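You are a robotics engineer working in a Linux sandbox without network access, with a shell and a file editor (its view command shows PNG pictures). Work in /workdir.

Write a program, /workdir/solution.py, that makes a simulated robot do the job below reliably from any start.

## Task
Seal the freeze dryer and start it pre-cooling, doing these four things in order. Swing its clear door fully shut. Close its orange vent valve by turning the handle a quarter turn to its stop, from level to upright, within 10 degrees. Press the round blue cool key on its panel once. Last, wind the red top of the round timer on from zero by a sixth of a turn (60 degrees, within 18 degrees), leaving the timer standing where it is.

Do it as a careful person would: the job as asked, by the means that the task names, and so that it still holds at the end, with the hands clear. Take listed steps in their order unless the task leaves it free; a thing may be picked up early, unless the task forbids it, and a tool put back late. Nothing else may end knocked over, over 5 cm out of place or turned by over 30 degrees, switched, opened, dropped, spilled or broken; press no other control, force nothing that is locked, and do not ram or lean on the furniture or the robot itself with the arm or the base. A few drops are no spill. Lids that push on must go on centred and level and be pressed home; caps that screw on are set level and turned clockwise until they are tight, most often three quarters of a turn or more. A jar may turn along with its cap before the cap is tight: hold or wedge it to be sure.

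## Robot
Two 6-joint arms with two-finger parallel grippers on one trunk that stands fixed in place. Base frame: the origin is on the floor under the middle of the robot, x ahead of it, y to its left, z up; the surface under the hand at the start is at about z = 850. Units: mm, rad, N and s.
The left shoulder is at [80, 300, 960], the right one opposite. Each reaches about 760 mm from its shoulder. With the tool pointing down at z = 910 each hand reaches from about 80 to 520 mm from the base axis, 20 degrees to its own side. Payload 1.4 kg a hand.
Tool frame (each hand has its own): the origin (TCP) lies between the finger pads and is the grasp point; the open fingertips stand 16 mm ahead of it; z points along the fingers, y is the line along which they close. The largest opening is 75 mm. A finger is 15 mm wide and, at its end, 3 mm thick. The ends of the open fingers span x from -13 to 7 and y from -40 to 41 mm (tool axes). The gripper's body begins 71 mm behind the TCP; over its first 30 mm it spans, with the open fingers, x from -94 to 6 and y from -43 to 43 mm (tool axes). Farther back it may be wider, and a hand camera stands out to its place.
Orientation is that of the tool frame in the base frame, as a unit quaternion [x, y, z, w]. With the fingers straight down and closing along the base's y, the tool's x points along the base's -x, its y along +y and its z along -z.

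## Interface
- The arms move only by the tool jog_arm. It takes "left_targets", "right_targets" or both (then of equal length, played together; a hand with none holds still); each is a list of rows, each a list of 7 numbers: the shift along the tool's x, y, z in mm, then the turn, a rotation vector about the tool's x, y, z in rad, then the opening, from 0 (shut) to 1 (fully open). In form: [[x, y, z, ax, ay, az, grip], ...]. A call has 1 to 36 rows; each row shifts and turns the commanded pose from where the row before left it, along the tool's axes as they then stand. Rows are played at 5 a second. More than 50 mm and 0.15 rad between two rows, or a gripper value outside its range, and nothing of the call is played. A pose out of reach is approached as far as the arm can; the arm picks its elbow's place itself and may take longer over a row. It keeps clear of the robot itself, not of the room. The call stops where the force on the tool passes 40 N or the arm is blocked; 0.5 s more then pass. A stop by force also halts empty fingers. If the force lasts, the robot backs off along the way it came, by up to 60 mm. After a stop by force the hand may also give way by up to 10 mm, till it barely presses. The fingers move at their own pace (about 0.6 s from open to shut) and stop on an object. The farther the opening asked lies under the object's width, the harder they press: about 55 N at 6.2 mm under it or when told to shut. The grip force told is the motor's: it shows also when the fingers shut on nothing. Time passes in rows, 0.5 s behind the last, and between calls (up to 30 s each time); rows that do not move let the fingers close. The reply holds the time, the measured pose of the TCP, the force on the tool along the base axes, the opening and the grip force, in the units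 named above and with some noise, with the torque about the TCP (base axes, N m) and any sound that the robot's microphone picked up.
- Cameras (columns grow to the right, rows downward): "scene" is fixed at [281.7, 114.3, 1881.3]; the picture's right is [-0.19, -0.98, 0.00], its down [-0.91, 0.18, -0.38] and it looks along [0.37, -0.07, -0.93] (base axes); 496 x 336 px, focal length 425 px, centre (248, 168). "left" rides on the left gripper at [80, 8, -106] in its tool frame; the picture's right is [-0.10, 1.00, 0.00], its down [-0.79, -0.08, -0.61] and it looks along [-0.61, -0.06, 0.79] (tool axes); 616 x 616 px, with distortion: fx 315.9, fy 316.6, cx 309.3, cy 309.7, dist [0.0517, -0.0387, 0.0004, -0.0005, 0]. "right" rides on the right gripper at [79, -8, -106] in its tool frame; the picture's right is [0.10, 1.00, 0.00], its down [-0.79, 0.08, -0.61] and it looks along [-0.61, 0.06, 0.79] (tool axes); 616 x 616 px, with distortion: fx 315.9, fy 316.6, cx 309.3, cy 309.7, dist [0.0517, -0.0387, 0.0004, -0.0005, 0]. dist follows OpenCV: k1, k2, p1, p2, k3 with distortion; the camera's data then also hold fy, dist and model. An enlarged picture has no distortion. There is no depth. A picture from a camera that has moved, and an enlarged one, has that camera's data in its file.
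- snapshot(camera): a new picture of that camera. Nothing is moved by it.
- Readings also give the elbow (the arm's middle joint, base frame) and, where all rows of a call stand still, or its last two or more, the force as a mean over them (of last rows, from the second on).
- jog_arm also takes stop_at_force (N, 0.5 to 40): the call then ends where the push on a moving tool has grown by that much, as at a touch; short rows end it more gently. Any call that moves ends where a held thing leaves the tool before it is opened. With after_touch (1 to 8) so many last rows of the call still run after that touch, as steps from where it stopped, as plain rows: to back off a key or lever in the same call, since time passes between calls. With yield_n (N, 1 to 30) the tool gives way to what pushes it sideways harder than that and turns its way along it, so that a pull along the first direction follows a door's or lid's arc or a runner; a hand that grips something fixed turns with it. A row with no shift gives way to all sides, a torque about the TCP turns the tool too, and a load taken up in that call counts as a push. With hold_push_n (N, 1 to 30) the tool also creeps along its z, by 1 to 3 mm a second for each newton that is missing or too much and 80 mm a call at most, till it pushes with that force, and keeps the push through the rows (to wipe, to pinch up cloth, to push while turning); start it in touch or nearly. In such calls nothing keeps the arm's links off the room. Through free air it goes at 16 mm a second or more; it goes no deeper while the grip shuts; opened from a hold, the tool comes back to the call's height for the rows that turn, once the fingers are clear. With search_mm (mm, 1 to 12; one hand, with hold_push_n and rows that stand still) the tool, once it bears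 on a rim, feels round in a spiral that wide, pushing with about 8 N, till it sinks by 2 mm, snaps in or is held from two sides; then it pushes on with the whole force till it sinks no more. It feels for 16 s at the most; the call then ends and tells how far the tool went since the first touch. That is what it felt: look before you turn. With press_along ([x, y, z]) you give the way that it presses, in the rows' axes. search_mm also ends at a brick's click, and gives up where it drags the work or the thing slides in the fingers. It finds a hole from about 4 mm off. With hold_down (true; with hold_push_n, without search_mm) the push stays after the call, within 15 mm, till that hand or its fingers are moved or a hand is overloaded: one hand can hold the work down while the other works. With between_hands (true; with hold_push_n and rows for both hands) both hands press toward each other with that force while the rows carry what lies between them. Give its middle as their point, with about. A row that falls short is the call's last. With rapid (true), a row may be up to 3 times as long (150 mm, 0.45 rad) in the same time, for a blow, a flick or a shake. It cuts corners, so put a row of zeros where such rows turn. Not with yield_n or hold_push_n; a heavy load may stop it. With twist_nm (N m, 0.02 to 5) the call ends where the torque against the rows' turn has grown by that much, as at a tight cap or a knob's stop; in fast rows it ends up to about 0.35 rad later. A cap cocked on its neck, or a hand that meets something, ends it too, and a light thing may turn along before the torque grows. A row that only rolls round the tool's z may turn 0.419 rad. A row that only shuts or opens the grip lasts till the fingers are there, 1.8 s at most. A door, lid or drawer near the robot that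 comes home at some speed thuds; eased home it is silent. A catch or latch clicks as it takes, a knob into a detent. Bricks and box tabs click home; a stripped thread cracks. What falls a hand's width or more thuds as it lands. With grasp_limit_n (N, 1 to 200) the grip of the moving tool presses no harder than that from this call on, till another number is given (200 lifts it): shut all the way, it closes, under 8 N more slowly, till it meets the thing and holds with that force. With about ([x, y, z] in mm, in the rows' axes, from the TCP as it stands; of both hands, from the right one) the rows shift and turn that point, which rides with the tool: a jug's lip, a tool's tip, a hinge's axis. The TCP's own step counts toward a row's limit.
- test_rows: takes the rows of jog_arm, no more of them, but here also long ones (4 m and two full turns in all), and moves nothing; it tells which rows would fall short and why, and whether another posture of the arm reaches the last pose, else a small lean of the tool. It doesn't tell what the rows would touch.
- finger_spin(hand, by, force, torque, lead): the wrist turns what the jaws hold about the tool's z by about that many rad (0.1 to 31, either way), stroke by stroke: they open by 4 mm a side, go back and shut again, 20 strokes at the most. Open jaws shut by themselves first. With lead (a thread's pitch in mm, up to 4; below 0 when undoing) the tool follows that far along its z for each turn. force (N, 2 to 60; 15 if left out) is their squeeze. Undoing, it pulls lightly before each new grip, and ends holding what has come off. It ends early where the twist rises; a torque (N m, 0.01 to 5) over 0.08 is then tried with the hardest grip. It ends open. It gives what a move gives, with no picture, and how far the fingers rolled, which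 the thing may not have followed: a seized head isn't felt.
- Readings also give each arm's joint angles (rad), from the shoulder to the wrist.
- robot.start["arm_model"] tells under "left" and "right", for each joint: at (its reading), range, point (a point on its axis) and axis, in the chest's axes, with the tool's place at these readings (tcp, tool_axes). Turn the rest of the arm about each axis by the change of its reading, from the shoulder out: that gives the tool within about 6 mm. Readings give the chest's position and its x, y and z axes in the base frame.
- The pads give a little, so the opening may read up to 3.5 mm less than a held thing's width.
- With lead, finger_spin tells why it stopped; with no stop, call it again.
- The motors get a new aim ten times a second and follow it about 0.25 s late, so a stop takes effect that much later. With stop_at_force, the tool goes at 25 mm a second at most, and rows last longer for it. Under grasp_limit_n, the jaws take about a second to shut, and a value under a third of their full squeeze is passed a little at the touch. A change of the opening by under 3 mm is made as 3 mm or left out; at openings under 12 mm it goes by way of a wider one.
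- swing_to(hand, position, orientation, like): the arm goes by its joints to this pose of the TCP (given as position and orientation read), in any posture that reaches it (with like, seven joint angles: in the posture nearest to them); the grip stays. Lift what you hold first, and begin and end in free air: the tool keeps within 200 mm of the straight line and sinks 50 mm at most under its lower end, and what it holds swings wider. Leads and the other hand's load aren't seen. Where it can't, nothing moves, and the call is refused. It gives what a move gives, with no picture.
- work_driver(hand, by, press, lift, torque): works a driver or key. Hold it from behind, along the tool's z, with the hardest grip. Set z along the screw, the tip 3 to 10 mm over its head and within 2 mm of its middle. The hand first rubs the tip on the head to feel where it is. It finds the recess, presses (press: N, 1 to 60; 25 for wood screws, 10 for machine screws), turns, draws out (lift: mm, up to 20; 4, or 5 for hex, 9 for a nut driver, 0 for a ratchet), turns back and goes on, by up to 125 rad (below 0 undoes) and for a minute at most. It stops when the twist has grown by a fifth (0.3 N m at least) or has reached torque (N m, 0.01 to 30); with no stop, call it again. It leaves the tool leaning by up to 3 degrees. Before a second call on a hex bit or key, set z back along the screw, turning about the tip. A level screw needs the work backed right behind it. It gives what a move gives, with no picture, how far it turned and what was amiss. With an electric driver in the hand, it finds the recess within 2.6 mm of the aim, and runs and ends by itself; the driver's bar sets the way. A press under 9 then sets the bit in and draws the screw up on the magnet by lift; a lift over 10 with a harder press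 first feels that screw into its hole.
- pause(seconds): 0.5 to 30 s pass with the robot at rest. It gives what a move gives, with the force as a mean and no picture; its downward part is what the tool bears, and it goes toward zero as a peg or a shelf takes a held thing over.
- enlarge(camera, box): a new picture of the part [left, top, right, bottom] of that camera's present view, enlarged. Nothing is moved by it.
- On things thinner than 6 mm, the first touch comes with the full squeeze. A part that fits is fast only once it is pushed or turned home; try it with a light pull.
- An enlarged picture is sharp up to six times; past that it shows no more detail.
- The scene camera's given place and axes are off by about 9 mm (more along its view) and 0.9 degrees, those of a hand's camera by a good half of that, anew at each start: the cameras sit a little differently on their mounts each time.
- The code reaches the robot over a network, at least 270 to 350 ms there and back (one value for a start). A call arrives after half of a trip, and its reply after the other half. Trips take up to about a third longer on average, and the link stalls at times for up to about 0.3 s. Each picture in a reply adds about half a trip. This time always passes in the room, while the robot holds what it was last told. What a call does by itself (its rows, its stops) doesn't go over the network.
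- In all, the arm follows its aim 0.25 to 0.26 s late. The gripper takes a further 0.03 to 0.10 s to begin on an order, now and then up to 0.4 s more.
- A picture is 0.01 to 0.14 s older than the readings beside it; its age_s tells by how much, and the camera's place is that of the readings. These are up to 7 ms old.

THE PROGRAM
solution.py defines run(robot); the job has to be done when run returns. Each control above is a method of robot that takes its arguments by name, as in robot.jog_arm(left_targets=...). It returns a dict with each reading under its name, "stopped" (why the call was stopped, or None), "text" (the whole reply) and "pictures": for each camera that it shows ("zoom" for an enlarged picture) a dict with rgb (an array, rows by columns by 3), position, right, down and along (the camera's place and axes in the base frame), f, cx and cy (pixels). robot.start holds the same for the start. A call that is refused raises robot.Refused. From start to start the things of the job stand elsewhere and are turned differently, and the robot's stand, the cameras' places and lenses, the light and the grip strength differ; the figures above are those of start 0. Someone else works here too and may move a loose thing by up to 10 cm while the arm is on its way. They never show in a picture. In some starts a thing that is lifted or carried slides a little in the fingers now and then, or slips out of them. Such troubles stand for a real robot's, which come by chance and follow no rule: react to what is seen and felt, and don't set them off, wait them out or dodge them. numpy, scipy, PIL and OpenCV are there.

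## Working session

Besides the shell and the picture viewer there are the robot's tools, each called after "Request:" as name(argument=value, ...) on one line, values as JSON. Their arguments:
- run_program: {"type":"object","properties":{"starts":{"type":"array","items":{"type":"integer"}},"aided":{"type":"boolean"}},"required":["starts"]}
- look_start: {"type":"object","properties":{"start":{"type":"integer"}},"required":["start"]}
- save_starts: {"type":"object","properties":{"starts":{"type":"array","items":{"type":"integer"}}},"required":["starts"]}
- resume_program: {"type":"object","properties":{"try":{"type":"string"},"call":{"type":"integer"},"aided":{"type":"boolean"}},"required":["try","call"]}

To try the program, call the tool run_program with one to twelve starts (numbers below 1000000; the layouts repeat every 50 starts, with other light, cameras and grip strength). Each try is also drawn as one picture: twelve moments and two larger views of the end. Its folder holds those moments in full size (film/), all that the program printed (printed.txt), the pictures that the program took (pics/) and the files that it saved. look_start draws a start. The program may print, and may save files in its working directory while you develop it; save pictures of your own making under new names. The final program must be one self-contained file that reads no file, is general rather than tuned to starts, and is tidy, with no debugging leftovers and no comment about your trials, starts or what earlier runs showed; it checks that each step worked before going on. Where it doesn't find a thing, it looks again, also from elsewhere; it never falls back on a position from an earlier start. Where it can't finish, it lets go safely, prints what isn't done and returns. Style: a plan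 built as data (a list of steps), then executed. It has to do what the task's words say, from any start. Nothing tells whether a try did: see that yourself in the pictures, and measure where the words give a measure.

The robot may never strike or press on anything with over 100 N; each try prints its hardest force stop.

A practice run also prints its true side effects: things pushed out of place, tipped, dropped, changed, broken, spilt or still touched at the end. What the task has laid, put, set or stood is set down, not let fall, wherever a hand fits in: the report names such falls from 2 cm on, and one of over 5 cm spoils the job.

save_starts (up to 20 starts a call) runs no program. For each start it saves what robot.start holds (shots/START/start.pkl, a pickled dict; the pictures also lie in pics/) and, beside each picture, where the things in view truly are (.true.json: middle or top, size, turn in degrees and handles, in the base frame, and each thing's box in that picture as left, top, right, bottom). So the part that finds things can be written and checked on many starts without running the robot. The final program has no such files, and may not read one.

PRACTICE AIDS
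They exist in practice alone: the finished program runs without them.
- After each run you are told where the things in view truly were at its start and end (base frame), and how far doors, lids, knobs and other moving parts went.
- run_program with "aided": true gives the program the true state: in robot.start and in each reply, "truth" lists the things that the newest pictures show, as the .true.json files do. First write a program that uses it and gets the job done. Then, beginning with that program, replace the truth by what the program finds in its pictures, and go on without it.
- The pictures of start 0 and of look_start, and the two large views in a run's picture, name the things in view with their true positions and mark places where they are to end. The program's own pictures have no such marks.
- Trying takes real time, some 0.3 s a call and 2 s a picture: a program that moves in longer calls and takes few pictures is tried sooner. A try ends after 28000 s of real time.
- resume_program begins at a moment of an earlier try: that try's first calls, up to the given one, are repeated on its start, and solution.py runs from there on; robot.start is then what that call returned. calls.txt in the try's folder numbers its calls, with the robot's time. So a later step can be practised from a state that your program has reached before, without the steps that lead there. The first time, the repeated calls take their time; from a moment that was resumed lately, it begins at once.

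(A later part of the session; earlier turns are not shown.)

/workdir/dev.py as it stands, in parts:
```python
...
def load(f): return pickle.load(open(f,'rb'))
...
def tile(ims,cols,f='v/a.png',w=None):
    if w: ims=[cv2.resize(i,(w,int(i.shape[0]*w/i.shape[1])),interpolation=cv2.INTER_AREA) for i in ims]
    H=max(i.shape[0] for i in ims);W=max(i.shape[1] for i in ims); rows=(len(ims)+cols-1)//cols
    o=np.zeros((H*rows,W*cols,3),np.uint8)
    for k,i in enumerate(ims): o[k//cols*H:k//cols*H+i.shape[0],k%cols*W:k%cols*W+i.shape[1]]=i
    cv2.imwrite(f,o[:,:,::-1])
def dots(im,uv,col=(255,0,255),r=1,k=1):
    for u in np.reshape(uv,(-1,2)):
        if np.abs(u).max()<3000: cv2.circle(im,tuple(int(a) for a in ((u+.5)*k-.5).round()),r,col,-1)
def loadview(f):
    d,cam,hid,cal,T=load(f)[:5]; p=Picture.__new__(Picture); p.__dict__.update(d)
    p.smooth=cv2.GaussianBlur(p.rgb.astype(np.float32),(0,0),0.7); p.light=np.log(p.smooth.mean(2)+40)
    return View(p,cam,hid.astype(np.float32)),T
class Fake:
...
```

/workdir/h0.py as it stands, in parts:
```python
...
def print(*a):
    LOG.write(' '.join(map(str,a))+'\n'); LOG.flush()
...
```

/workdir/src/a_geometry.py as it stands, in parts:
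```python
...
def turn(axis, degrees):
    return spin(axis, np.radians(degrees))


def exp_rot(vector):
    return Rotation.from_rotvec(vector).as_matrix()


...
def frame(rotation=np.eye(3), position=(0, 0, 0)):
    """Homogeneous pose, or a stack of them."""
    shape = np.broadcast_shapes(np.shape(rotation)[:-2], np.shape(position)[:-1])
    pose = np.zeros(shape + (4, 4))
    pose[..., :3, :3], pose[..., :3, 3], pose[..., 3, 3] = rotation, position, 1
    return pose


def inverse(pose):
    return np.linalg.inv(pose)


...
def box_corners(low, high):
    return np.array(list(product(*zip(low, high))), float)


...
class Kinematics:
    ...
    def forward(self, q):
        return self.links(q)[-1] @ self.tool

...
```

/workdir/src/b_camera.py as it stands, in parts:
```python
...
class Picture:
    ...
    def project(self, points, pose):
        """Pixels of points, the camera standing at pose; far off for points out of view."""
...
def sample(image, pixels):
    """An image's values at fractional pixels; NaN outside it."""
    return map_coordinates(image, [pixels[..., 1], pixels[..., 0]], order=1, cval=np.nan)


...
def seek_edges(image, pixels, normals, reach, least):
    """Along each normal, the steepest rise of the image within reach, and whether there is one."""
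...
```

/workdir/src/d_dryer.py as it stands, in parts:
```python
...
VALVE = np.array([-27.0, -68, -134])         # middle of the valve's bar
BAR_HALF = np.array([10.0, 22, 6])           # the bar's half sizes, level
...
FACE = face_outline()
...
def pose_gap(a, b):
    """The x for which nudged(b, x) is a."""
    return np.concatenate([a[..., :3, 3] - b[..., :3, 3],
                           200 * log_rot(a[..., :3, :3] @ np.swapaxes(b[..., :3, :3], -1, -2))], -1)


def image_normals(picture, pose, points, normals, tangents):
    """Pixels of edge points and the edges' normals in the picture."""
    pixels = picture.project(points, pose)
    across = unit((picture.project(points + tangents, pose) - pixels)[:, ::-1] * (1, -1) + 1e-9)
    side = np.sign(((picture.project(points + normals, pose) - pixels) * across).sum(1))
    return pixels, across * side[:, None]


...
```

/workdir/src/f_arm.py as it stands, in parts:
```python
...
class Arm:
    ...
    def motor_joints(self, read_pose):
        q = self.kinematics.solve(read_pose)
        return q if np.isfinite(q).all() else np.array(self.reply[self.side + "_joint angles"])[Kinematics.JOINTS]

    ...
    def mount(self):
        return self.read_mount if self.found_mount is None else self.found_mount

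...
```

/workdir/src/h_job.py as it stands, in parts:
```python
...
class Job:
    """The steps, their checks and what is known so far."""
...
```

```bash
cd /workdir/runs && cat 016_start5/log.txt | cut -c1-200; echo; head -42 016_start0/log.txt | cut -c1-200; echo; grep -v 'spot_t' 016_start12/log.txt | cut -c1-200 | sed -n '1,30p'
```

```text
    0 look v01 l 164 0.56 moved [-749.4  -63.2   -2.4    0.6    5.9    4.9] D [ 746.2   56.5 1062.5] [ 0.5  1.  -0.7  1.2  1.2  0.4]
    0 look v02 r 268 0.88 moved [-756.2  -71.8    2.4   -8.9  -11.8    0. ] D [ 748.7   80.9 1061.5] [ 0.2 -1.2  1.1 -1.6 -0.4 -3.3]
    0 door_angle 0.0 
    0 spot_timer [ 361.5 -116.3  843.3] 
    0 == find the dryer True (40.0 90.0 -0.0 0.0 (360.0 -122.0) 60.0)
   29 travel l [-119.4  139.     1.7] F [-6.1 -2.   0.3] gap 75.1 bend 1.85  err [ -3.4 -23.4   8.8  -2.9  -4.7 -15.8]
   29 look v03 l NONE
   60 back_off l [-115.8   99.7    3.4] F [13.9  2.  -0.8] gap 14.9 bend 1.80 
   69 travel l [-380.2  257.3   28.2] F [ 3.  -0.7  1.4] gap 75.1 bend 2.26  err [-11.1   1.6   8.2  -0.5  -1.7   1.5]
   73 travel r [-260.8 -139.6   -1.9] F [-2.2 -2.4 -0.6] gap 75.1 bend 1.85  err [-0.8  0.4 -1.9 -0.2  0.5 -0.6]
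   73 look v04 r 195 0.76 moved [-2.5  5.8 -1.5 -1.  -0.2 -0.7] D [ 756.1   77.1 1061.9] [ 0.7 -0.1 -0.  -1.6  0.6 -3.1]
   73 door_angle 19.0 
   81 travel r [-386.1 -381.2   21.2] F [4.1 0.1 3.5] gap 75.1 bend 2.27  err [-1.6  0.1  1.2 -0.6 -2.1  0.4]
   88 travel l [-173.1  200.3   -5.3] F [-4.3  0.7 -1.2] gap 75.1 bend 2.08  err [-9.9  5.   1.8  0.2  3.5  3. ]
   88 look v05 l 129 0.50 moved [ 3.  -4.1  1.7 -2.  -0.5 -0.2] D [ 747.    61.3 1063.2] [ 1.   0.7 -0.9  1.5  2.4  1.1]
  106 follow l [-51.9 152.6  -7.6] F [-4.6  0.8 -0.1] gap 0.0 bend 1.50 (heard: click)
  112 back_off l [-141.4  157.     0.9] F [ 4.6 -0.5  0.5] gap 0.0 bend 1.93 
  120 travel l [-376.4  262.9   27.7] F [ 2.2 -0.1  1.5] gap 74.7 bend 2.26  err [-10.1   1.3   7.7  -0.3  -1.2   2. ]
  125 travel r [-261.2 -139.8   -1.2] F [-3.5 -1.7 -0.8] gap 75.1 bend 1.86  err [-1.2  0.2 -1.2  0.9  0.2  0.1]
  125 look v06 r 188 0.72 moved [-6.6 10.9 -3.   0.2 -1.3 -6.2] D [ 762.5   76.6 1062.8] [ 1.1  0.8 -0.8 -1.8  1.8 -2.6]
  125 door_angle 1.0 
  125 == shut the door True (0.0 90.0 -0.0 0.0 (360.0 -122.0) 60.0)
  132 travel r [-170.7 -109.1  -19.6] F [-4.4 -2.5 -1.7] gap 75.1 bend 1.34  err [-0.7  0.9  0.4 -0.6  0.7  1.7]
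  132 look v07 r 190 0.70 moved [ 1.5  3.1  3.2  0.2  1.8 -1.7] D [ 760.6   75.4 1061.4] [ 1.2  0.7 -0.9 -1.5  2.  -2.4]
  132 valve_angle 1.0 
  132 spot_timer [ 361.7 -116.5  841.7] 
  132 valve_stroke (13.4 (15 20 -90) 96.0) 
  140 travel r [-109.3  -90.6 -106.8] F [-1.7 -0.7  2.4] gap 75.1 bend 1.39  err [-1.3 -0.2 -1.4 -0.1  0.9 -0.8]
  140 look v08 r 115 0.67 moved [ 8.1 -4.8  1.9 -0.6  1.5  4.5] D [ 757.4   76.2 1062.5] [ 0.7  0.3 -0.9 -1.   0.9 -2.9]
  140 spot_timer [ 362.3 -118.1  835.4] 
  151 settle r [ -62.8  -78.4 -122.9] F [-6.1 -2.6  0.9] gap 29.2 bend 1.07  err [-0.2 -0.1 -0.4  0.6 -0.7 -0.3]
  156 settle r [ -40.5  -72.3 -130. ] F [-9.3 -4.2  0.9] gap 29.2 bend 0.83  err [-0.6 -0.1  1.1  0.5 -1.1  0.3]
  162 grip r [ -39.4  -71.8 -127.9] F [-3.7 -0.9  1.5] gap 23.0 bend 0.81 
  172 follow r [ -40.3  -74.6 -117.1] F [-13.9  -5.1  -0.4] gap 17.8 bend 0.70 
  181 back_off r [-108.7  -90.4  -96.4] F [ 5.   2.4 -0.4] gap 29.0 bend 1.34 
  185 travel r [-170.4 -110.   -22.4] F [3.9 1.7 0. ] gap 74.5 bend 1.38  err [-0.4 -0.  -2.4 -0.1  0.8 -0.4]
  185 look v09 r 200 0.75 moved [-1.9  6.  -0.2  0.1  0.4 -3.4] D [ 758.4   76.2 1061.8] [ 0.9  0.6 -1.  -1.2  1.3 -2.7]
  185 valve_angle 90.0 
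  185 == close the vent valve True (0.0 -0.0 -0.0 0.0 (360.0 -122.0) 60.0)
  185 key_touch (left [-24.   0.  -0.]) 
  195 travel r [-394.5 -368.8   22.7] F [2.1 0.1 1.1] gap 74.5 bend 2.28  err [-1.1 -1.5  2.7 -0.1 -1.2  0. ]
  205 travel l [-109.2    1.2    1.1] F [0.6 0.2 1. ] gap 74.7 bend 1.55  err [-10.2   1.2   1.1   0.2   3.    1.7]
  205 look v10 l 148 0.74 moved [-4.3 -8.1  0.3  1.4  0.8  4.8] D [ 751.1   62.3 1062.4] [ 1.2  1.3 -2.   2.2  2.9  0.9]
  214 settle l [-66.8   1.7   4.6] F [-5.8  2.9 -0.5] gap 0.0 bend 1.31  err [-7.8  1.7  4.6 -0.3 -0.1  1.9]
  214 look v11 l 121 0.74 moved [-0.1 -5.6 -0.5  0.1 -0.9  5.1] D [ 749.8   62.9 1062.6] [ 1.2  1.2 -1.7  1.9  2.9  0.9]
  220 settle l [-45.4   3.5   3.4] F [-7.1  2.6 -1.3] gap 0.0 bend 1.17  err [-7.4  3.5  3.4  0.1  0.7  1.3]
  233 click l [-25.6   2.7   3.8] F [-7.6  3.1 -1.7] gap 0.0 bend 1.00 (heard: click)
  239 back_off l [-108.1    4.3    2.5] F [ 5.4 -3.  -0.4] gap 0.0 bend 1.55 
  248 travel l [-379.6  259.9   26.5] F [ 1.4 -0.7  1.5] gap 75.1 bend 2.27  err [-9.9  1.5  6.5 -0.5  1.   2.1]
  256 travel r [-169.4 -109.6  -22.1] F [-4.3 -2.6 -1.5] gap 74.5 bend 1.39  err [ 0.6  0.4 -2.1  0.7 -0.7  0.3]
  256 look v12 r 192 0.71 moved [-0.5  1.7  0.8 -0.   0.5 -0.6] D [ 758.6   76.  1061.8] [ 0.9  0.6 -1.  -1.1  1.4 -2.6]
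  256 display_width 0.80 
  256 == press the cool key True (0.0 -0.0 -0.0 0.0 (360.0 -122.0) 60.0)
  256 spot_timer [ 361.7 -116.5  842.2] 
  264 travel r [-452.4 -214.7  -17.5] F [2.  0.1 1.1] gap 74.5 bend 1.82  err [-0.7 -1.4 -0.1 -0.3 -1.6  0.6]
  264 spot_timer [-395.1 -177.5 -213.3] 
  264 winding_stroke (39.7 right 80 59.1 62.0) 1.1s
  272 travel r [-403.  -189.1  -82.4] F [-3.6 -1.9 -1.7] gap 74.5 bend 1.48  err [-0.9  0.2 -0.9 -1.   0.1 -0.6]
  272 spot_timer [-398.4 -178.9 -212. ] 
  272 spot_timer [-398.4 -177.6 -212.2] 
  285 settle r [-398.7 -178.2 -155.2] F [2.4 0.9 0.2] gap 74.5 bend 1.69  err [ 0.1 -0.  -1.   0.2  0.6 -0.5]
  286 grip r [-398.8 -177.9 -155.1] F [2.3 1.5 0. ] gap 61.0 bend 1.69 
  286 index_mark None 
  289 bear r [-398.9 -178.3 -156.1] F [1.5 0.6 9.6] gap 61.0 bend 1.70 
  295 bear r [-398.3 -179.8 -156.3] F [-0.1 -0.4  9.5] gap 61.0 bend 1.69 
  298 bear r [-398.2 -179.4 -155.6] F [3.7 2.  3.2] gap 61.0 bend 1.70 
  301 back_off r [-405.4 -177.1 -115.7] F [ 1.1  0.1 -2.6] gap 75.1 bend 1.59 
  301 spot_timer [-398.5 -179.3 -210.9] 
  301 top_turn 61.0 
  301 index_mark None 
  306 back_off r [-411.7 -176.3  -80.8] F [ 0.3 -0.3 -1.7] gap 75.1 bend 1.48 
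  306 == wind the timer True (0.0 -0.0 -0.0 60.3 (359.0 -121.0) 60.0)
  307 travel l [-376.7  258.9   20.2] F [-0.4  1.1  2.3] gap 75.1 bend 2.28  err [-7.1  0.5  0.2 -1.   3.8  0.5]
  313 travel r [-395.1 -365.7   21.6] F [1.  0.1 1.6] gap 75.1 bend 2.28  err [-1.8  1.9  1.6  0.9 -0.8  0.1]

    0 look v01 l NONE
    0 look v02 l 191 0.69 moved [-797.1   26.    -4.1   -3.8   16.1    4.6] D [ 793.4  -32.6 1063. ] [-0.3  2.9 -2.3  3.8 -0.2  1.8]
    0 look v03 r 284 0.93 moved [-809.4   27.6   10.1  -10.2  -30.6    0.7] D [ 800.2   -8.4 1060.5] [-0.7 -4.2  3.4 -5.8 -2.7 -4.5]
    0 door_angle 0.0 
    0 spot_timer [662.   22.9 852.3] 
    0 == find the dryer True (40.0 90.0 -0.0 0.0 (657.0 19.0) -146.0)
   35 travel l [-117.7  164.    -7.5] F [-4.8  2.4 -0.9] gap 75.0 bend 1.53  err [-1.6  1.6 -0.3 -1.3  0.6  0.3]
   35 look v04 l NONE
   47 follow l [-54.2 151.3 -10.7] F [-6.9  3.2 -1.3] gap 0.0 bend 1.05 (heard: click)
   59 back_off l [-121.   150.2   -7.3] F [ 5.6 -0.7 -0.2] gap 0.0 bend 1.49 
   69 travel l [-417.2  346.4   20.4] F [1.9 0.6 0.4] gap 75.0 bend 2.30  err [-1.3 -0.7  0.4  0.1 -1.1 -0.4]
   74 travel r [-259.  -140.2    1.3] F [-3.1 -0.8 -2. ] gap 75.0 bend 1.68  err [ 1.  -0.2  1.3  0.1 -0.9 -0.3]
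   74 look v05 r 180 0.74 moved [-8.7 24.9 -9.9 -2.3  0.  -6.9] D [ 831.5  -29.8 1063.2] [ 1.7 -0.6  0.7 -7.5  3.3 -2.2]
   74 door_angle 0.0 
   74 == shut the door True (0.0 90.0 -0.0 0.0 (657.0 19.0) -146.0)
   81 travel r [-171.  -110.8  -20.7] F [-6.2 -1.3 -1.4] gap 75.0 bend 1.15  err [-1.  -0.8 -0.7 -1.   0.9  0.7]
   81 look v06 r 193 0.71 moved [ 0.3 -2.4 -0.4 -0.4  2.4 -1.1] D [ 831.4  -25.5 1062.4] [ 1.3  0.2 -0.5 -6.6  2.3 -2.6]
   81 valve_angle 1.0 
   81 spot_timer [661.   23.1 855.3] 
   81 spot_timer [661.   23.1 855.1] 
   87 travel r [-224.3   -0.3  -44.6] F [-4.3 -2.  -1.2] gap 75.0 bend 0.78  err [ 1.9  2.4  1.9  0.5 -0.4 -1.6]
   87 spot_timer [-142.3   58.4 -209.3] 
   87 valve_stroke (3.6 (15 6 -90) 48.5) 
   96 travel r [-114.3  -92.9 -123.6] F [-0.9 -0.3  1.9] gap 75.0 bend 1.45  err [-0.1 -0.8  1.5  0.7 -0.6 -0.7]
   96 look v08 r 147 0.67 moved [ 9.9 -3.3  3.7 -3.   2.   5.1] D [ 827.1  -26.  1062.2] [ 0.8  0.1 -1.  -5.2  1.  -3.3]
   96 spot_timer [661.   23.  855.1] 
  106 settle r [ -66.3  -79.7 -128.4] F [-6.  -2.5  1.1] gap 29.0 bend 1.11  err [-0.1 -0.5  1.9 -0.7 -1.8  0.8]
  112 settle r [ -43.9  -72.2 -132.5] F [-6.3 -2.8  2.2] gap 29.0 bend 0.84  err [-1.8  0.6  0.4  0.6 -0.6 -0.5]
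  114 grip r [ -43.9  -73.1 -132. ] F [-3.6 -1.2  0.4] gap 14.7 bend 0.85 
  120 follow r [ -41.1  -73.5 -135.2] F [-3.5  0.2 -1.5] gap 15.7 bend 0.76 
  128 back_off r [-113.7  -92.5 -134. ] F [ 4.7  0.6 -1.6] gap 28.6 bend 1.46 
  134 travel r [-169.5 -109.8  -20.2] F [ 0.7  0.1 -1.1] gap 74.9 bend 1.21  err [ 0.5  0.2 -0.2 -0.  -0.9  1.5]
  134 look v09 r 187 0.66 moved [-3.3  7.1 -3.7  0.1 -1.6 -3.7] D [ 828.7  -26.1 1063.7] [ 1.1  0.2 -1.2 -5.4  1.7 -3.1]
  134 valve_angle 49.0 
  134 spot_timer [660.9  23.1 855.5] 
  134 spot_timer [661.1  23.1 854.7] 
  141 travel r [-231.7   13.3  -43. ] F [-12.3  -6.9  -6.2] gap 74.9 bend 0.83  err [ 0.3 -1.8  0.8  0.7 -0.5 -1.3]
  141 spot_timer [-142.3   59.  -209.2] 
  141 valve_stroke (10.7 (15 13 0) 96.0) 
  149 travel r [-113.6  -88.4 -116.6] F [0.3 0.4 2.2] gap 74.9 bend 1.34  err [ 0.6  0.  -0.9 -0.1  0.6  0.2]
  149 look v11 r 145 0.83 moved [-0.2 -5.6  1.4 -1.5 -0.7  4.8] D [ 827.6  -26.3 1062.7] [ 0.9 -0.2 -0.4 -5.9  1.3 -3.4]
  149 spot_timer [661.1  23.1 854.8] 

    0 look v01 l 210 0.69 moved [-795.3   35.1   -2.7    8.7   -4.3   -5.5] D [ 802.9  -25.3 1062.5] [ 0.9 -0.1  0.5 -0.3  1.3 -2.5]
    0 look v02 r 260 0.89 moved [-806.2   31.9   -4.6    3.2    1.    -1.2] D [ 804.5  -31.5 1062.7] [-0.2 -0.4  0.9 -0.7 -0.2  1. ]
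    0 door_angle 0.0 
    0 == find the dryer True (40.0 90.0 -0.0 0.0 (542.0 -46.0) 58.0)
   30 travel l [-116.2  163.6   -8.2] F [-4.3  2.8  0.2] gap 75.1 bend 1.45  err [-0.2  1.2 -1.1  0.6  0.9  0.9]
   30 look v03 l NONE
   42 follow l [-55.  152.1  -9.1] F [-7.7  2.8 -1.6] gap 0.0 bend 0.96 (heard: click)
   54 back_off l [-123.9  151.7   -2.7] F [ 6.6 -1.   0.7] gap 0.0 bend 1.42 
   64 travel l [-418.4  356.8   24.2] F [ 2.4 -0.6  1.6] gap 74.8 bend 2.25  err [-0.9 -0.3  4.2  1.2 -2.6  0.8]
   69 travel r [-260.6 -139.8   -3.5] F [-3.9 -1.2 -1.7] gap 75.1 bend 1.77  err [-0.6  0.2 -3.5 -0.3  0.7  0.3]
   69 look v04 r 176 0.68 moved [-4.5 12.8 -1.2 -1.   0.1 -7.4] D [ 811.5  -34.8 1063.5] [ 0.8  0.7 -0.3 -0.7  2.2  2. ]
   69 door_angle 1.0 
   69 == shut the door True (-0.0 90.0 -0.0 0.0 (542.0 -46.0) 58.0)
   75 travel r [-169.4 -109.5  -19.4] F [-5.4 -2.9 -1. ] gap 75.1 bend 1.31  err [ 0.6  0.5  0.6 -0.7 -0.6  1.1]
   75 look v05 r 182 0.69 moved [ 2.4 -3.5  2.3 -1.1  2.5 -0.6] D [ 807.5  -30.7 1062.5] [ 0.3  0.9 -1.   0.3  1.1  1.3]
   75 valve_angle 1.0 
   84 travel r [-311.5  -26.9  -18.1] F [ 0.1 -0.1  0.1] gap 75.1 bend 0.68  err [ 1.6  0.2 -0.6  0.2  0.5 -1.7]
   84 valve_stroke (7.4 (15 20 -90) 64.3) 
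   93 travel r [-107.8  -90.6 -102.1] F [-1.   0.5  2.2] gap 75.1 bend 1.42  err [ 0.2 -0.2  3.3  0.1 -0.4 -0.4]
   93 look v07 r 110 0.63 moved [ 7.9 -1.3  3.8 -2.   3.5  6.6] D [ 806.7  -33.2 1062.8] [ 0.2  1.1 -1.9  1.7  0.6  0.9]
  103 settle r [ -63.   -78.6 -120.8] F [-7.5 -1.   1.6] gap 29.2 bend 1.12  err [-0.4 -0.3  1.7 -0.7 -1.7  1. ]
  107 settle r [ -39.9  -72.5 -129.8] F [-9.2 -2.7  0.2] gap 29.2 bend 0.86  err [ 0.1 -0.3  1.2  0.5  0.1 -0.4]
  113 grip r [ -39.4  -72.2 -128.3] F [-9.7 -3.4  0.6] gap 24.5 bend 0.86 
  119 follow r [ -40.2  -66.5 -121.2] F [-7.7 -1.6  1.7] gap 24.5 bend 0.60 
  129 back_off r [-107.8  -88.1 -101.4] F [ 6.4  1.6 -1.3] gap 29.2 bend 1.33 
  134 travel r [-169.9 -109.7  -22.3] F [2.2 1.5 0.4] gap 75.1 bend 1.38  err [ 0.1  0.3 -2.3  0.2  0.5  1.4]
  134 look v08 r 194 0.72 moved [-2.4  4.5 -2.4  0.2 -0.9 -2.9] D [ 807.9  -32.4 1063.5] [ 0.3  1.1 -1.9  1.3  1.   1.2]
  134 valve_angle 64.0 
  143 travel r [-318.6  -35.4  -21.8] F [-3.2 -2.3 -3.2] gap 75.1 bend 0.83  err [ 1.3  0.4 -4.1 -0.9  1.  -0.9]
  143 valve_stroke (7.4 (-15 13 0) 96.0) 
```

```bash
cd /workdir/runs && sed -n '43,56p' 016_start0/log.txt | cut -c1-200; grep -v 'spot_t' 016_start12/log.txt | cut -c1-200 | sed -n '31,44p'; cd ..; cat > r8.py <<'EOF'
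exec(open('dev.py').read())
ims=[]
for f in ('016_start12/v04','016_start12/v05','016_start12/v07','016_start0/v11','016_start5/v10','016_start12/v03'):
    v,T=loadview(f'runs/{f}.pkl'); im=np.clip(v.picture.rgb*1.3,0,255).astype(np.uint8)[:420]
    dots(im,v.picture.project(FACE.points,v.camera),(255,0,255),1)
    dots(im,v.picture.project(VALVE+box_corners(-BAR_HALF,BAR_HALF)@turn(X,90-T['vent valve']['now']).T,v.camera),(0,255,0),1)
    ims.append(im)
tile(ims,3)
EOF
python3 r8.py
```

```text
  161 settle r [ -67.1  -75.8 -126.1] F [-10.5  -2.3   0.2] gap 60.8 bend 0.92  err [ 0.   0.   0.9  0.1 -0.6  0.3]
  170 settle r [ -45.7  -69.9 -142.3] F [-10.   -1.4  -0.1] gap 60.8 bend 0.55  err [-2.  -0.4 -9.7 -0.   4.   0.8]
  178 back_off r [-117.   -88.3 -127.5] F [ 6.1  1.8 -2.2] gap 60.8 bend 1.36 
  183 travel r [-169.3 -110.6  -20.6] F [-0.4 -0.5 -2.5] gap 74.9 bend 1.18  err [ 0.7 -0.6 -0.6  0.4  0.  -1. ]
  183 look v12 r 190 0.70 moved [-1.1  2.5 -2.2  0.8 -0.1 -2.8] D [ 827.8  -25.6 1063. ] [ 1.   0.  -0.7 -5.8  1.4 -3.2]
  183 valve_angle 50.0 
  183 spot_timer [660.7  23.2 856. ] 
  183 spot_timer [661.2  23.1 854.8] 
  190 travel r [-230.9   15.6  -42. ] F [-0.1 -0.5  0.8] gap 74.9 bend 0.81  err [ 1.2 -0.4  1.6 -0.6 -0.8 -0.1]
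  190 spot_timer [-141.3   58.7 -209.3] 
  190 valve_stroke (10.7 (15 13 0) 96.0) 
  198 travel r [-115.   -86.5 -114.4] F [ 0.2 -0.   1.2] gap 74.9 bend 1.34  err [-0.9  1.9  1.3 -0.8 -0.8  0.6]
  198 look v14 r 146 0.83 moved [-0.4 -4.5  1.  -1.3 -0.4  4.8] D [ 827.6  -26.3 1062.4] [ 0.9 -0.2 -0.2 -6.1  1.2 -3.4]
  198 spot_timer [661.6  23.  853.5] 
  153 travel r [-106.3  -46.5 -114.5] F [-4.7 -2.7  1.5] gap 75.1 bend 1.36  err [ 0.2 -0.3  2.6  0.5 -0.9 -0.9]
  153 look v10 r 114 0.73 moved [ 0.9 -5.4 -1.6 -3.1  0.2  4.8] D [ 806.1  -32.  1063.2] [ 0.1  1.  -1.8  1.5  0.3  0.7]
  162 settle r [ -59.3  -58.7 -127.6] F [-6.8 -1.3  1.2] gap 60.9 bend 1.05  err [ 0.1  0.2  0.7  0.6 -0.4  0.3]
  166 settle r [ -35.4  -64.9 -134. ] F [-15.8  -5.    0.3] gap 60.9 bend 0.82  err [ 0.4  0.3  0.  -0.7 -0.4 -0.3]
  168 grip r [ -35.3  -65.4 -134. ] F [-2.5 -0.   1.6] gap 48.6 bend 0.81 
  172 follow r [ -36.3  -63.2 -131.5] F [ 8.3  1.5 -2.5] gap 47.9 bend 0.95 
  180 back_off r [-106.4  -45.6 -117.7] F [ 5.5  2.3 -1.6] gap 61.2 bend 1.45 
  188 travel r [-170.2 -109.9  -20.5] F [ 0.8  0.8 -2.2] gap 75.1 bend 1.37  err [-0.2  0.1 -0.5 -0.1  0.2 -0.9]
  188 look v11 r 187 0.70 moved [-1.4  3.6 -1.3  0.7 -0.3 -1.6] D [ 806.6  -32.3 1063.2] [ 0.1  1.1 -1.9  1.5  0.4  0.9]
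  188 valve_angle 91.0 
  188 == close the vent valve True (-0.0 0.1 -0.0 0.0 (542.0 -46.0) 58.0)
  188 !! key_touch Unfinished('the cool key is out of reach')
  188 !! key_touch Unfinished('the cool key is out of reach')
  188 !! key_touch Unfinished('the cool key is out of reach')
```

View /workdir/v/a.png

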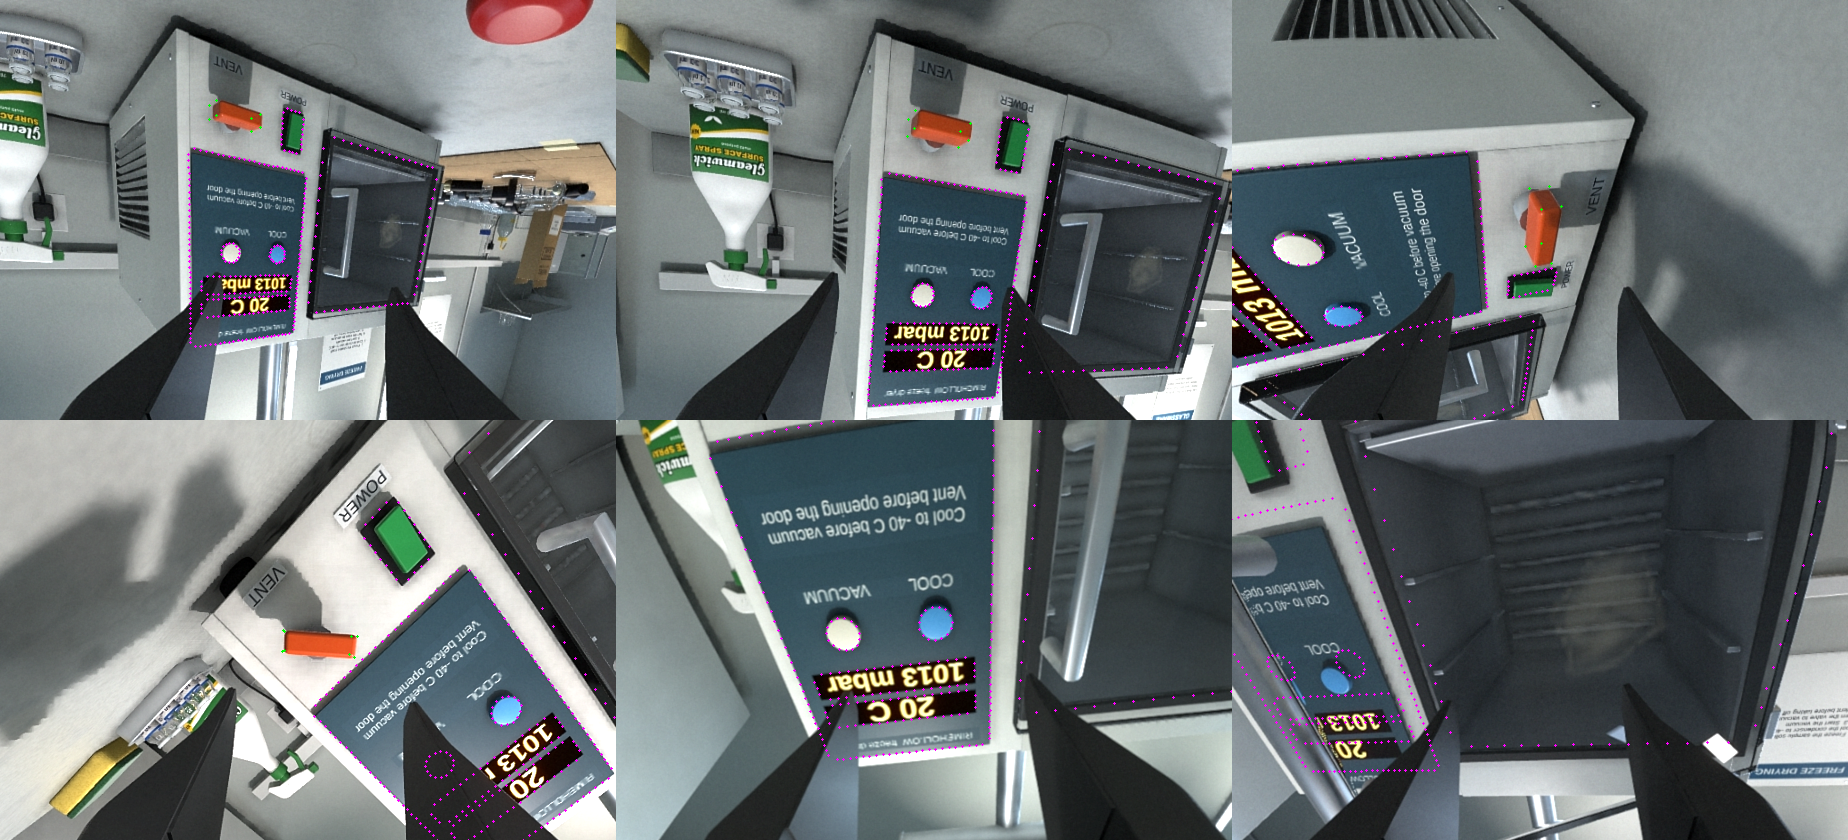

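```bash
cd /workdir && cat > ba4.py <<'EOF'
exec(open('dev.py').read())
import re
# groups: rectangle index*4+side ; keys 20,21
rects=[(-2.0,-105.8,38.0,-101.9,113.0,6),(-4.3,-93.5,25.9,28.0,49.5,7),(-4.3,-93.5,25.9,55.1,76.6,7),(-2.6,-1.4,26.8,-164.5,-120.8,6),(-1.7,61.1,307.8,-150.0,84.9,16)]
G=[]
for i,(x,r,l,b,t,st) in enumerate(rects):
    for k,L in enumerate((l-r,t-b,l-r,t-b)): G+=[4*i+k]*int(L/st)
G+=[20]*15+[21]*15; G=np.array(G); assert len(G)==len(FACE.points)
def views(run):
    n=int(re.search(r'start(\d+)',run).group(1)); j=Job(Fake(n)); out={'left':[],'right':[]}
    for f in sorted(glob.glob(f'runs/{run}/v*.pkl')):
        rec=load(f)
        if rec[3]:
            v,T=loadview(f); a=getattr(j,rec[5]); out[rec[5]].append((f[-7:-4],v,a.motor_joints(v.picture.read@inverse(a.read_mount)),T['freeze dryer door']['now']))
    D=np.array(T['vent valve']['pivot'])-[-14,-68,-134]
    return j,out,D
if __name__=='__main__':
  for run in sys.argv[1:]:
    j,out,D=views(run)
    for side,vs in out.items():
        a=getattr(j,side); obs=[]
        for name,v,q,door in vs:
            px,nm=image_normals(v.picture,v.camera,FACE.points,FACE.normals,np.cross(FACE.normals,X)); e,f=seek_edges(v.picture.light,px,nm,3,0.07)
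            use=f&(sample(v.hidden,px)==0)&((G<16)|(G>19)|(door>20)); obs.append((e[use],nm[use],use))
        def res(x):
            M=a.mount@frame(exp_rot(x[9:12]/200),x[6:9]); o=[]
            for (name,v,q,door),(e,nm,use) in zip(vs,obs):
                cam=frame(position=-D)@a.kinematics.forward(q+np.radians(x[:6]))@M
                o.append(((v.picture.project(FACE.points[use],cam)-e)*nm).sum(1))
            return o
        f=least_squares(lambda x:np.r_[np.concatenate(res(x)),x[6:12]/1,x[:6]/10],np.zeros(12),loss='soft_l1',f_scale=1)
        st=a.kinematics.forward(a.kinematics.at+np.radians(f.x[:6]))-a.kinematics.tool
        print(run,side,'off',f.x[:6].round(1),'mount',f.x[6:].round(1),'start err',st[:3,3].round(1),'dmount',pose_gap(a.mount,a.read_mount).round(1))
        M=a.mount@frame(exp_rot(f.x[9:12]/200),f.x[6:9])
        for (name,v,q,door),r,(e,nm,use) in zip(vs,res(f.x),obs):
            cam=frame(position=-D)@a.kinematics.forward(q+np.radians(f.x[:6]))@M
            print('   ',name,door,'rms %.2f'%np.median(np.abs(r)),pose_gap(v.camera,cam).round(1),' '.join('%4.1f'%np.median(r[G[use]==g]) if (G[use]==g).sum()>2 else '   .' for g in (0,1,2,3,4,5,6,7,12,13,14,15,16,17,18,19,20,21)))
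EOF
python3 ba4.py 016_start12 016_start0 016_start5
```

```text
016_start12 left off [ 0.6  0.2  0.5 -0.5  0.3 -3.1] mount [ 0. -0. -0.  0. -0.  0.] start err [-1.1 -0.5 -3.6] dmount [-2.9  1.7  1.8 -1.2 -0.4  0.8]
    v01 40.0 rms 0.27 [ 0.5  0.1  0.1 -0.2  0.1 -0.1]  1.1 -0.3  0.6 -0.1 -0.8    .  0.2    . -0.2  0.1    . -0.3 -0.1 -0.9  0.1 -0.4  0.2  0.3
016_start12 right off [ 0.2  0.9 -0.6  0.5  0.3  0.4] mount [-0.6  3.1 -3.4 -0.9  0.3  0.7] start err [ 0.3  0.6 -2.4] dmount [ 0.3  1.9  4.  -0.3  0.8 -0.6]
    v02 40.0 rms 0.39 [-4.4  1.3 -6.2  1.6 -1.8 -0.9]  0.3  0.4  0.8 -0.1 -0.6  0.3  0.3 -0.0 -0.4  0.6  0.5 -0.5 -0.8  0.3  1.4 -0.1  0.4  0.2
    v04 -0.0 rms 0.80 [-9.5 12.9 -3.4  0.8 -1.3 -8.4]  0.5 -1.4  0.5  2.0 -0.2 -1.3  0.3    .  0.2 -1.5  0.1  1.2    .    .    .    .  0.2  0.2
    v05 -0.0 rms 0.63 [-5.8  8.4 -0.4  1.   0.1 -8.1] -0.0 -2.8  0.4  3.1 -0.2    .  0.4  3.0 -0.5 -3.0  0.7  2.7    .    .    .    . -0.1  0.4
    v07 -0.0 rms 0.68 [-0.5  1.9  2.   0.2  1.7 -1. ] -1.0 -1.1    . -1.9  0.1 -0.3 -0.2    . -0.5    .  0.8 -1.4    .    .    .    . -0.0 -0.2
    v08 -0.0 rms 0.80 [-6.5 10.9 -1.1  0.6  0.3 -7.3]  1.4  1.2  0.1 -0.9  0.6    . -0.2 -1.0  1.6  0.9 -1.3 -1.3    .    .    .    .  0.0 -0.1
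    v10 -0.0 rms 0.64 [ 1.8  0.   0.7 -1.  -0.2 -0.8] -1.7 -1.0 -0.6 -0.6  0.4    .  0.5    .    . -0.4  0.9  0.9    .    .    .    . -0.8 -0.2
    v11 -0.0 rms 0.80 [-6.4 11.1 -0.8  0.8  0.6 -7.4]  1.4  0.9 -0.3 -1.0  0.6    . -0.5 -1.0  1.6  1.1 -1.1 -1.4    .    .    .    . -0.0  0.2
016_start0 left off [-0.3  4.2 -3.1  3.3 -0.   1.9] mount [ 0.  0.  0.  0.  0. -0.] start err [ -2.6   0.3 -10. ] dmount [ 6.5 -1.5 -8.2  1.2  0.2 -0.4]
    v02 40.0 rms 0.31 [-1.3 -2.2 -2.3 -0.2 -0.9  0.8]  0.9 -0.1  1.0 -0.1 -0.4  1.9  0.3  0.0    . -0.4    . -1.2  0.1 -0.9  0.4 -0.3  0.1  0.1
016_start0 right off [-0.1 -1.4  3.8 -9.1 -1.  -2.1] mount [  6.6   5.5 -19.3  -3.5  -0.3  -7.7] start err [ 19.8   0.7 -10.2] dmount [-4.5 -4.4  5.7  0.8 -0.1  1.9]
    v03 40.0 rms 0.91 [-5.4  4.7 14.1 -1.4  3.8 -2.5] -1.9 -0.4  2.0  0.2 -2.4 -0.4  2.0  0.3 -1.2 -0.0  1.8  0.0 -0.5 -1.3  0.8  0.4  0.1  0.2
    v05 0.0 rms 1.55 [-8.9 19.3  8.2 -2.5  3.7 -9. ]  0.7  1.6 -1.7 -4.0  0.8  1.8 -1.0    .  1.6  2.0 -0.7 -2.4    .    .    .    . -0.0  0.6
    v06 0.0 rms 0.54 [-10.1  10.7   6.2  -0.8   4.4  -9.3]  1.5 -0.5 -0.4  0.9 -0.1    .  0.3  0.7  3.4  0.1 -2.0 -0.2    .    .    .    . -0.1  0.0
    v08 0.0 rms 4.08 [ -7.6  21.   13.   -2.2   6.7 -11.3] -6.8 -1.7    . -21.1  0.1    . -2.6    . -4.0  1.6  4.6 -7.1    .    .    .    .  0.8 -1.6
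    v09 0.0 rms 1.65 [-9.7 12.7  6.1 -1.   4.1 -8.4]  1.1  2.6  0.1 -2.4 -0.6  2.5  0.7 -2.5  3.4  3.1 -2.0 -3.3    .    .    .    .  0.2 -0.1
    v11 0.0 rms 0.43 [ 0.1  2.1  0.6  0.1  0.  -1.7] -0.8 -0.7 -0.3 -0.1  0.2 -0.6  0.2    .    . -0.3  0.2  0.0    .    .    .    . -0.3    .
    v12 0.0 rms 0.65 [-9.4 10.9  6.2 -0.5  4.6 -9.3]  1.2 -0.6 -0.5  1.1 -0.0 -0.9 -0.1  0.8  3.1 -0.4 -1.7 -0.1    .    .    .    .  0.0 -0.1
    v14 0.0 rms 0.35 [-0.6  2.7  0.1  0.2 -0.1 -1.8] -0.7  0.2 -0.1 -0.5  0.1  0.4  0.4    .  0.1  0.8 -0.1 -0.9    .    .    .    . -0.4    .
    v15 0.0 rms 0.70 [-9.6 11.   6.6 -0.7  4.7 -9.5]  0.9 -0.9 -0.5  1.2 -0.1 -1.0  0.2    .  2.8 -0.3 -1.9 -0.1    .    .    .    . -0.2 -0.0
    v17 0.0 rms 0.28 [-0.2  2.9 -0.2  0.1 -0.2 -2. ] -0.3  0.0 -0.5 -0.5  0.5  0.2 -0.1    .  0.2  0.4 -0.4 -0.6    .    .    .    . -0.0    .
    v18 0.0 rms 0.51 [-9.6 11.2  6.5 -0.7  4.7 -9.4]  1.4 -0.6 -0.5  0.8 -0.1    .  0.1    .  3.3 -0.1 -2.0 -0.3    .    .    .    .  0.1  0.0
    v20 0.0 rms 0.25 [-0.5  2.5  0.4  0.1  0.1 -1.9] -0.6 -0.2 -0.3 -0.2  0.1 -0.2  0.1    . -0.1  0.3 -0.0 -0.4    .    .    .    . -0.2    .
    v21 0.0 rms 0.49 [-9.3 11.   6.6 -0.7  4.7 -9.2]  1.1 -0.4 -0.5  0.8 -0.0    .  0.1  0.6  3.1 -0.1 -1.8 -0.3    .    .    .    .  0.2  0.1
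    v23 0.0 rms 0.32 [-0.4  2.   0.6  0.2  0.  -1.5] -1.2 -0.3  0.2 -0.2 -0.2 -0.3  0.6    . -0.6  0.1  0.5 -0.4    .    .    .    . -0.2    .
016_start5 left off [ 1.   1.2 -1.8  2.4  4.3  1.1] mount [ 0.2 -0.3 -0.9 -2.3 -3.7 -2.5] start err [-1.7  5.7  1.9] dmount [-6.2 -4.8  2.7  1.  -1.   1.2]
    v01 40.0 rms 0.40 [ 2.4  5.2 -4.1 -0.8 -1.5 -2.2]  0.7    .  0.4  0.2 -0.4  0.4 -0.1  0.3  0.1  0.4  0.2  0.2 -0.4    . -1.3  1.7  0.1  0.4
    v05 18.2 rms 0.51 [ 2.6  5.3 -0.9 -0.3 -0.4 -2.6]  0.9  0.8  0.8  0.0 -0.5  2.0  0.6  0.3    .    . -0.0 -2.6    .    .    .    . -1.6  0.2
    v10 0.0 rms 0.42 [-1.6 -2.3  0.7 -0.1  1.   2.1] -0.1  0.7 -0.3  0.3  0.5  0.3  0.5  0.1    .    .    .    .    .    .    .    . -0.1 -0.1
    v11 0.0 rms 0.35 [-0.6 -3.   0.3 -0.2  0.2  3. ]    . -0.4 -1.2 -0.2  0.3 -0.6  0.4  0.0    .    .    .    .    .    .    .    . -0.6  0.1
016_start5 right off [ 0.4  0.  -0.1 -1.1  0.6 -3. ] mount [ 0.5  1.7 -6.7 -2.3 -0.4 -1. ] start err [ 5.3 -1.7 -0.7] dmount [ 1.5  1.3  2.1  1.   0.8 -2.4]
    v02 40.0 rms 0.32 [-7.5  4.3  0.3 -0.3 -0.1 -2.9]  0.3 -0.4  0.5 -0.1 -0.6 -0.2  0.1  0.0  0.3 -0.9  0.2  0.5  0.2 -1.5  0.1  0.8  0.1  0.2
    v04 18.2 rms 0.37 [-5.5  5.6  1.  -0.5  0.2 -3.4]  0.3  0.2  0.6 -0.6 -0.5  0.4  0.4    .  0.6 -0.2 -0.2 -0.3    .    .    .    .  0.1  0.1
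    v06 0.0 rms 0.35 [-11.7  15.5  -1.5  -0.2  -0.9  -9.1]  0.3  0.1  0.6 -0.4 -0.5  0.4  0.4    .  0.6 -0.1 -0.1 -0.0    .    .    .    .  0.2  0.3
    v07 0.0 rms 0.22 [-6.8 12.5  1.6  0.9  1.5 -8.9]  0.4 -0.1  0.3 -0.0 -0.1    .  0.3 -0.2  0.3  0.0  0.0 -0.7    .    .    .    .  0.0  0.2
    v08 0.0 rms 0.71 [-6.3  4.6  0.1  0.2  0.4 -6.5]  0.2 -2.7    . -1.8 -0.2 -1.6 -0.2    .  0.0 -3.4  0.0  0.4    .    .    .    .  0.2  0.0
    v09 0.0 rms 0.49 [-6.9 12.9  1.2  0.9  1.6 -9.4]  0.8 -0.7 -0.4  0.6  0.5    . -0.3  0.4  0.9 -0.5 -0.5  0.1    .    .    .    .  0.3  0.3
    v12 0.0 rms 0.24 [-7.5 12.6  1.8  0.8  1.6 -9.2]  0.3 -0.2  0.2  0.3 -0.2    .  0.2  0.1  0.5 -0.0  0.0 -0.3    .    .    .    .  0.0  0.1
```

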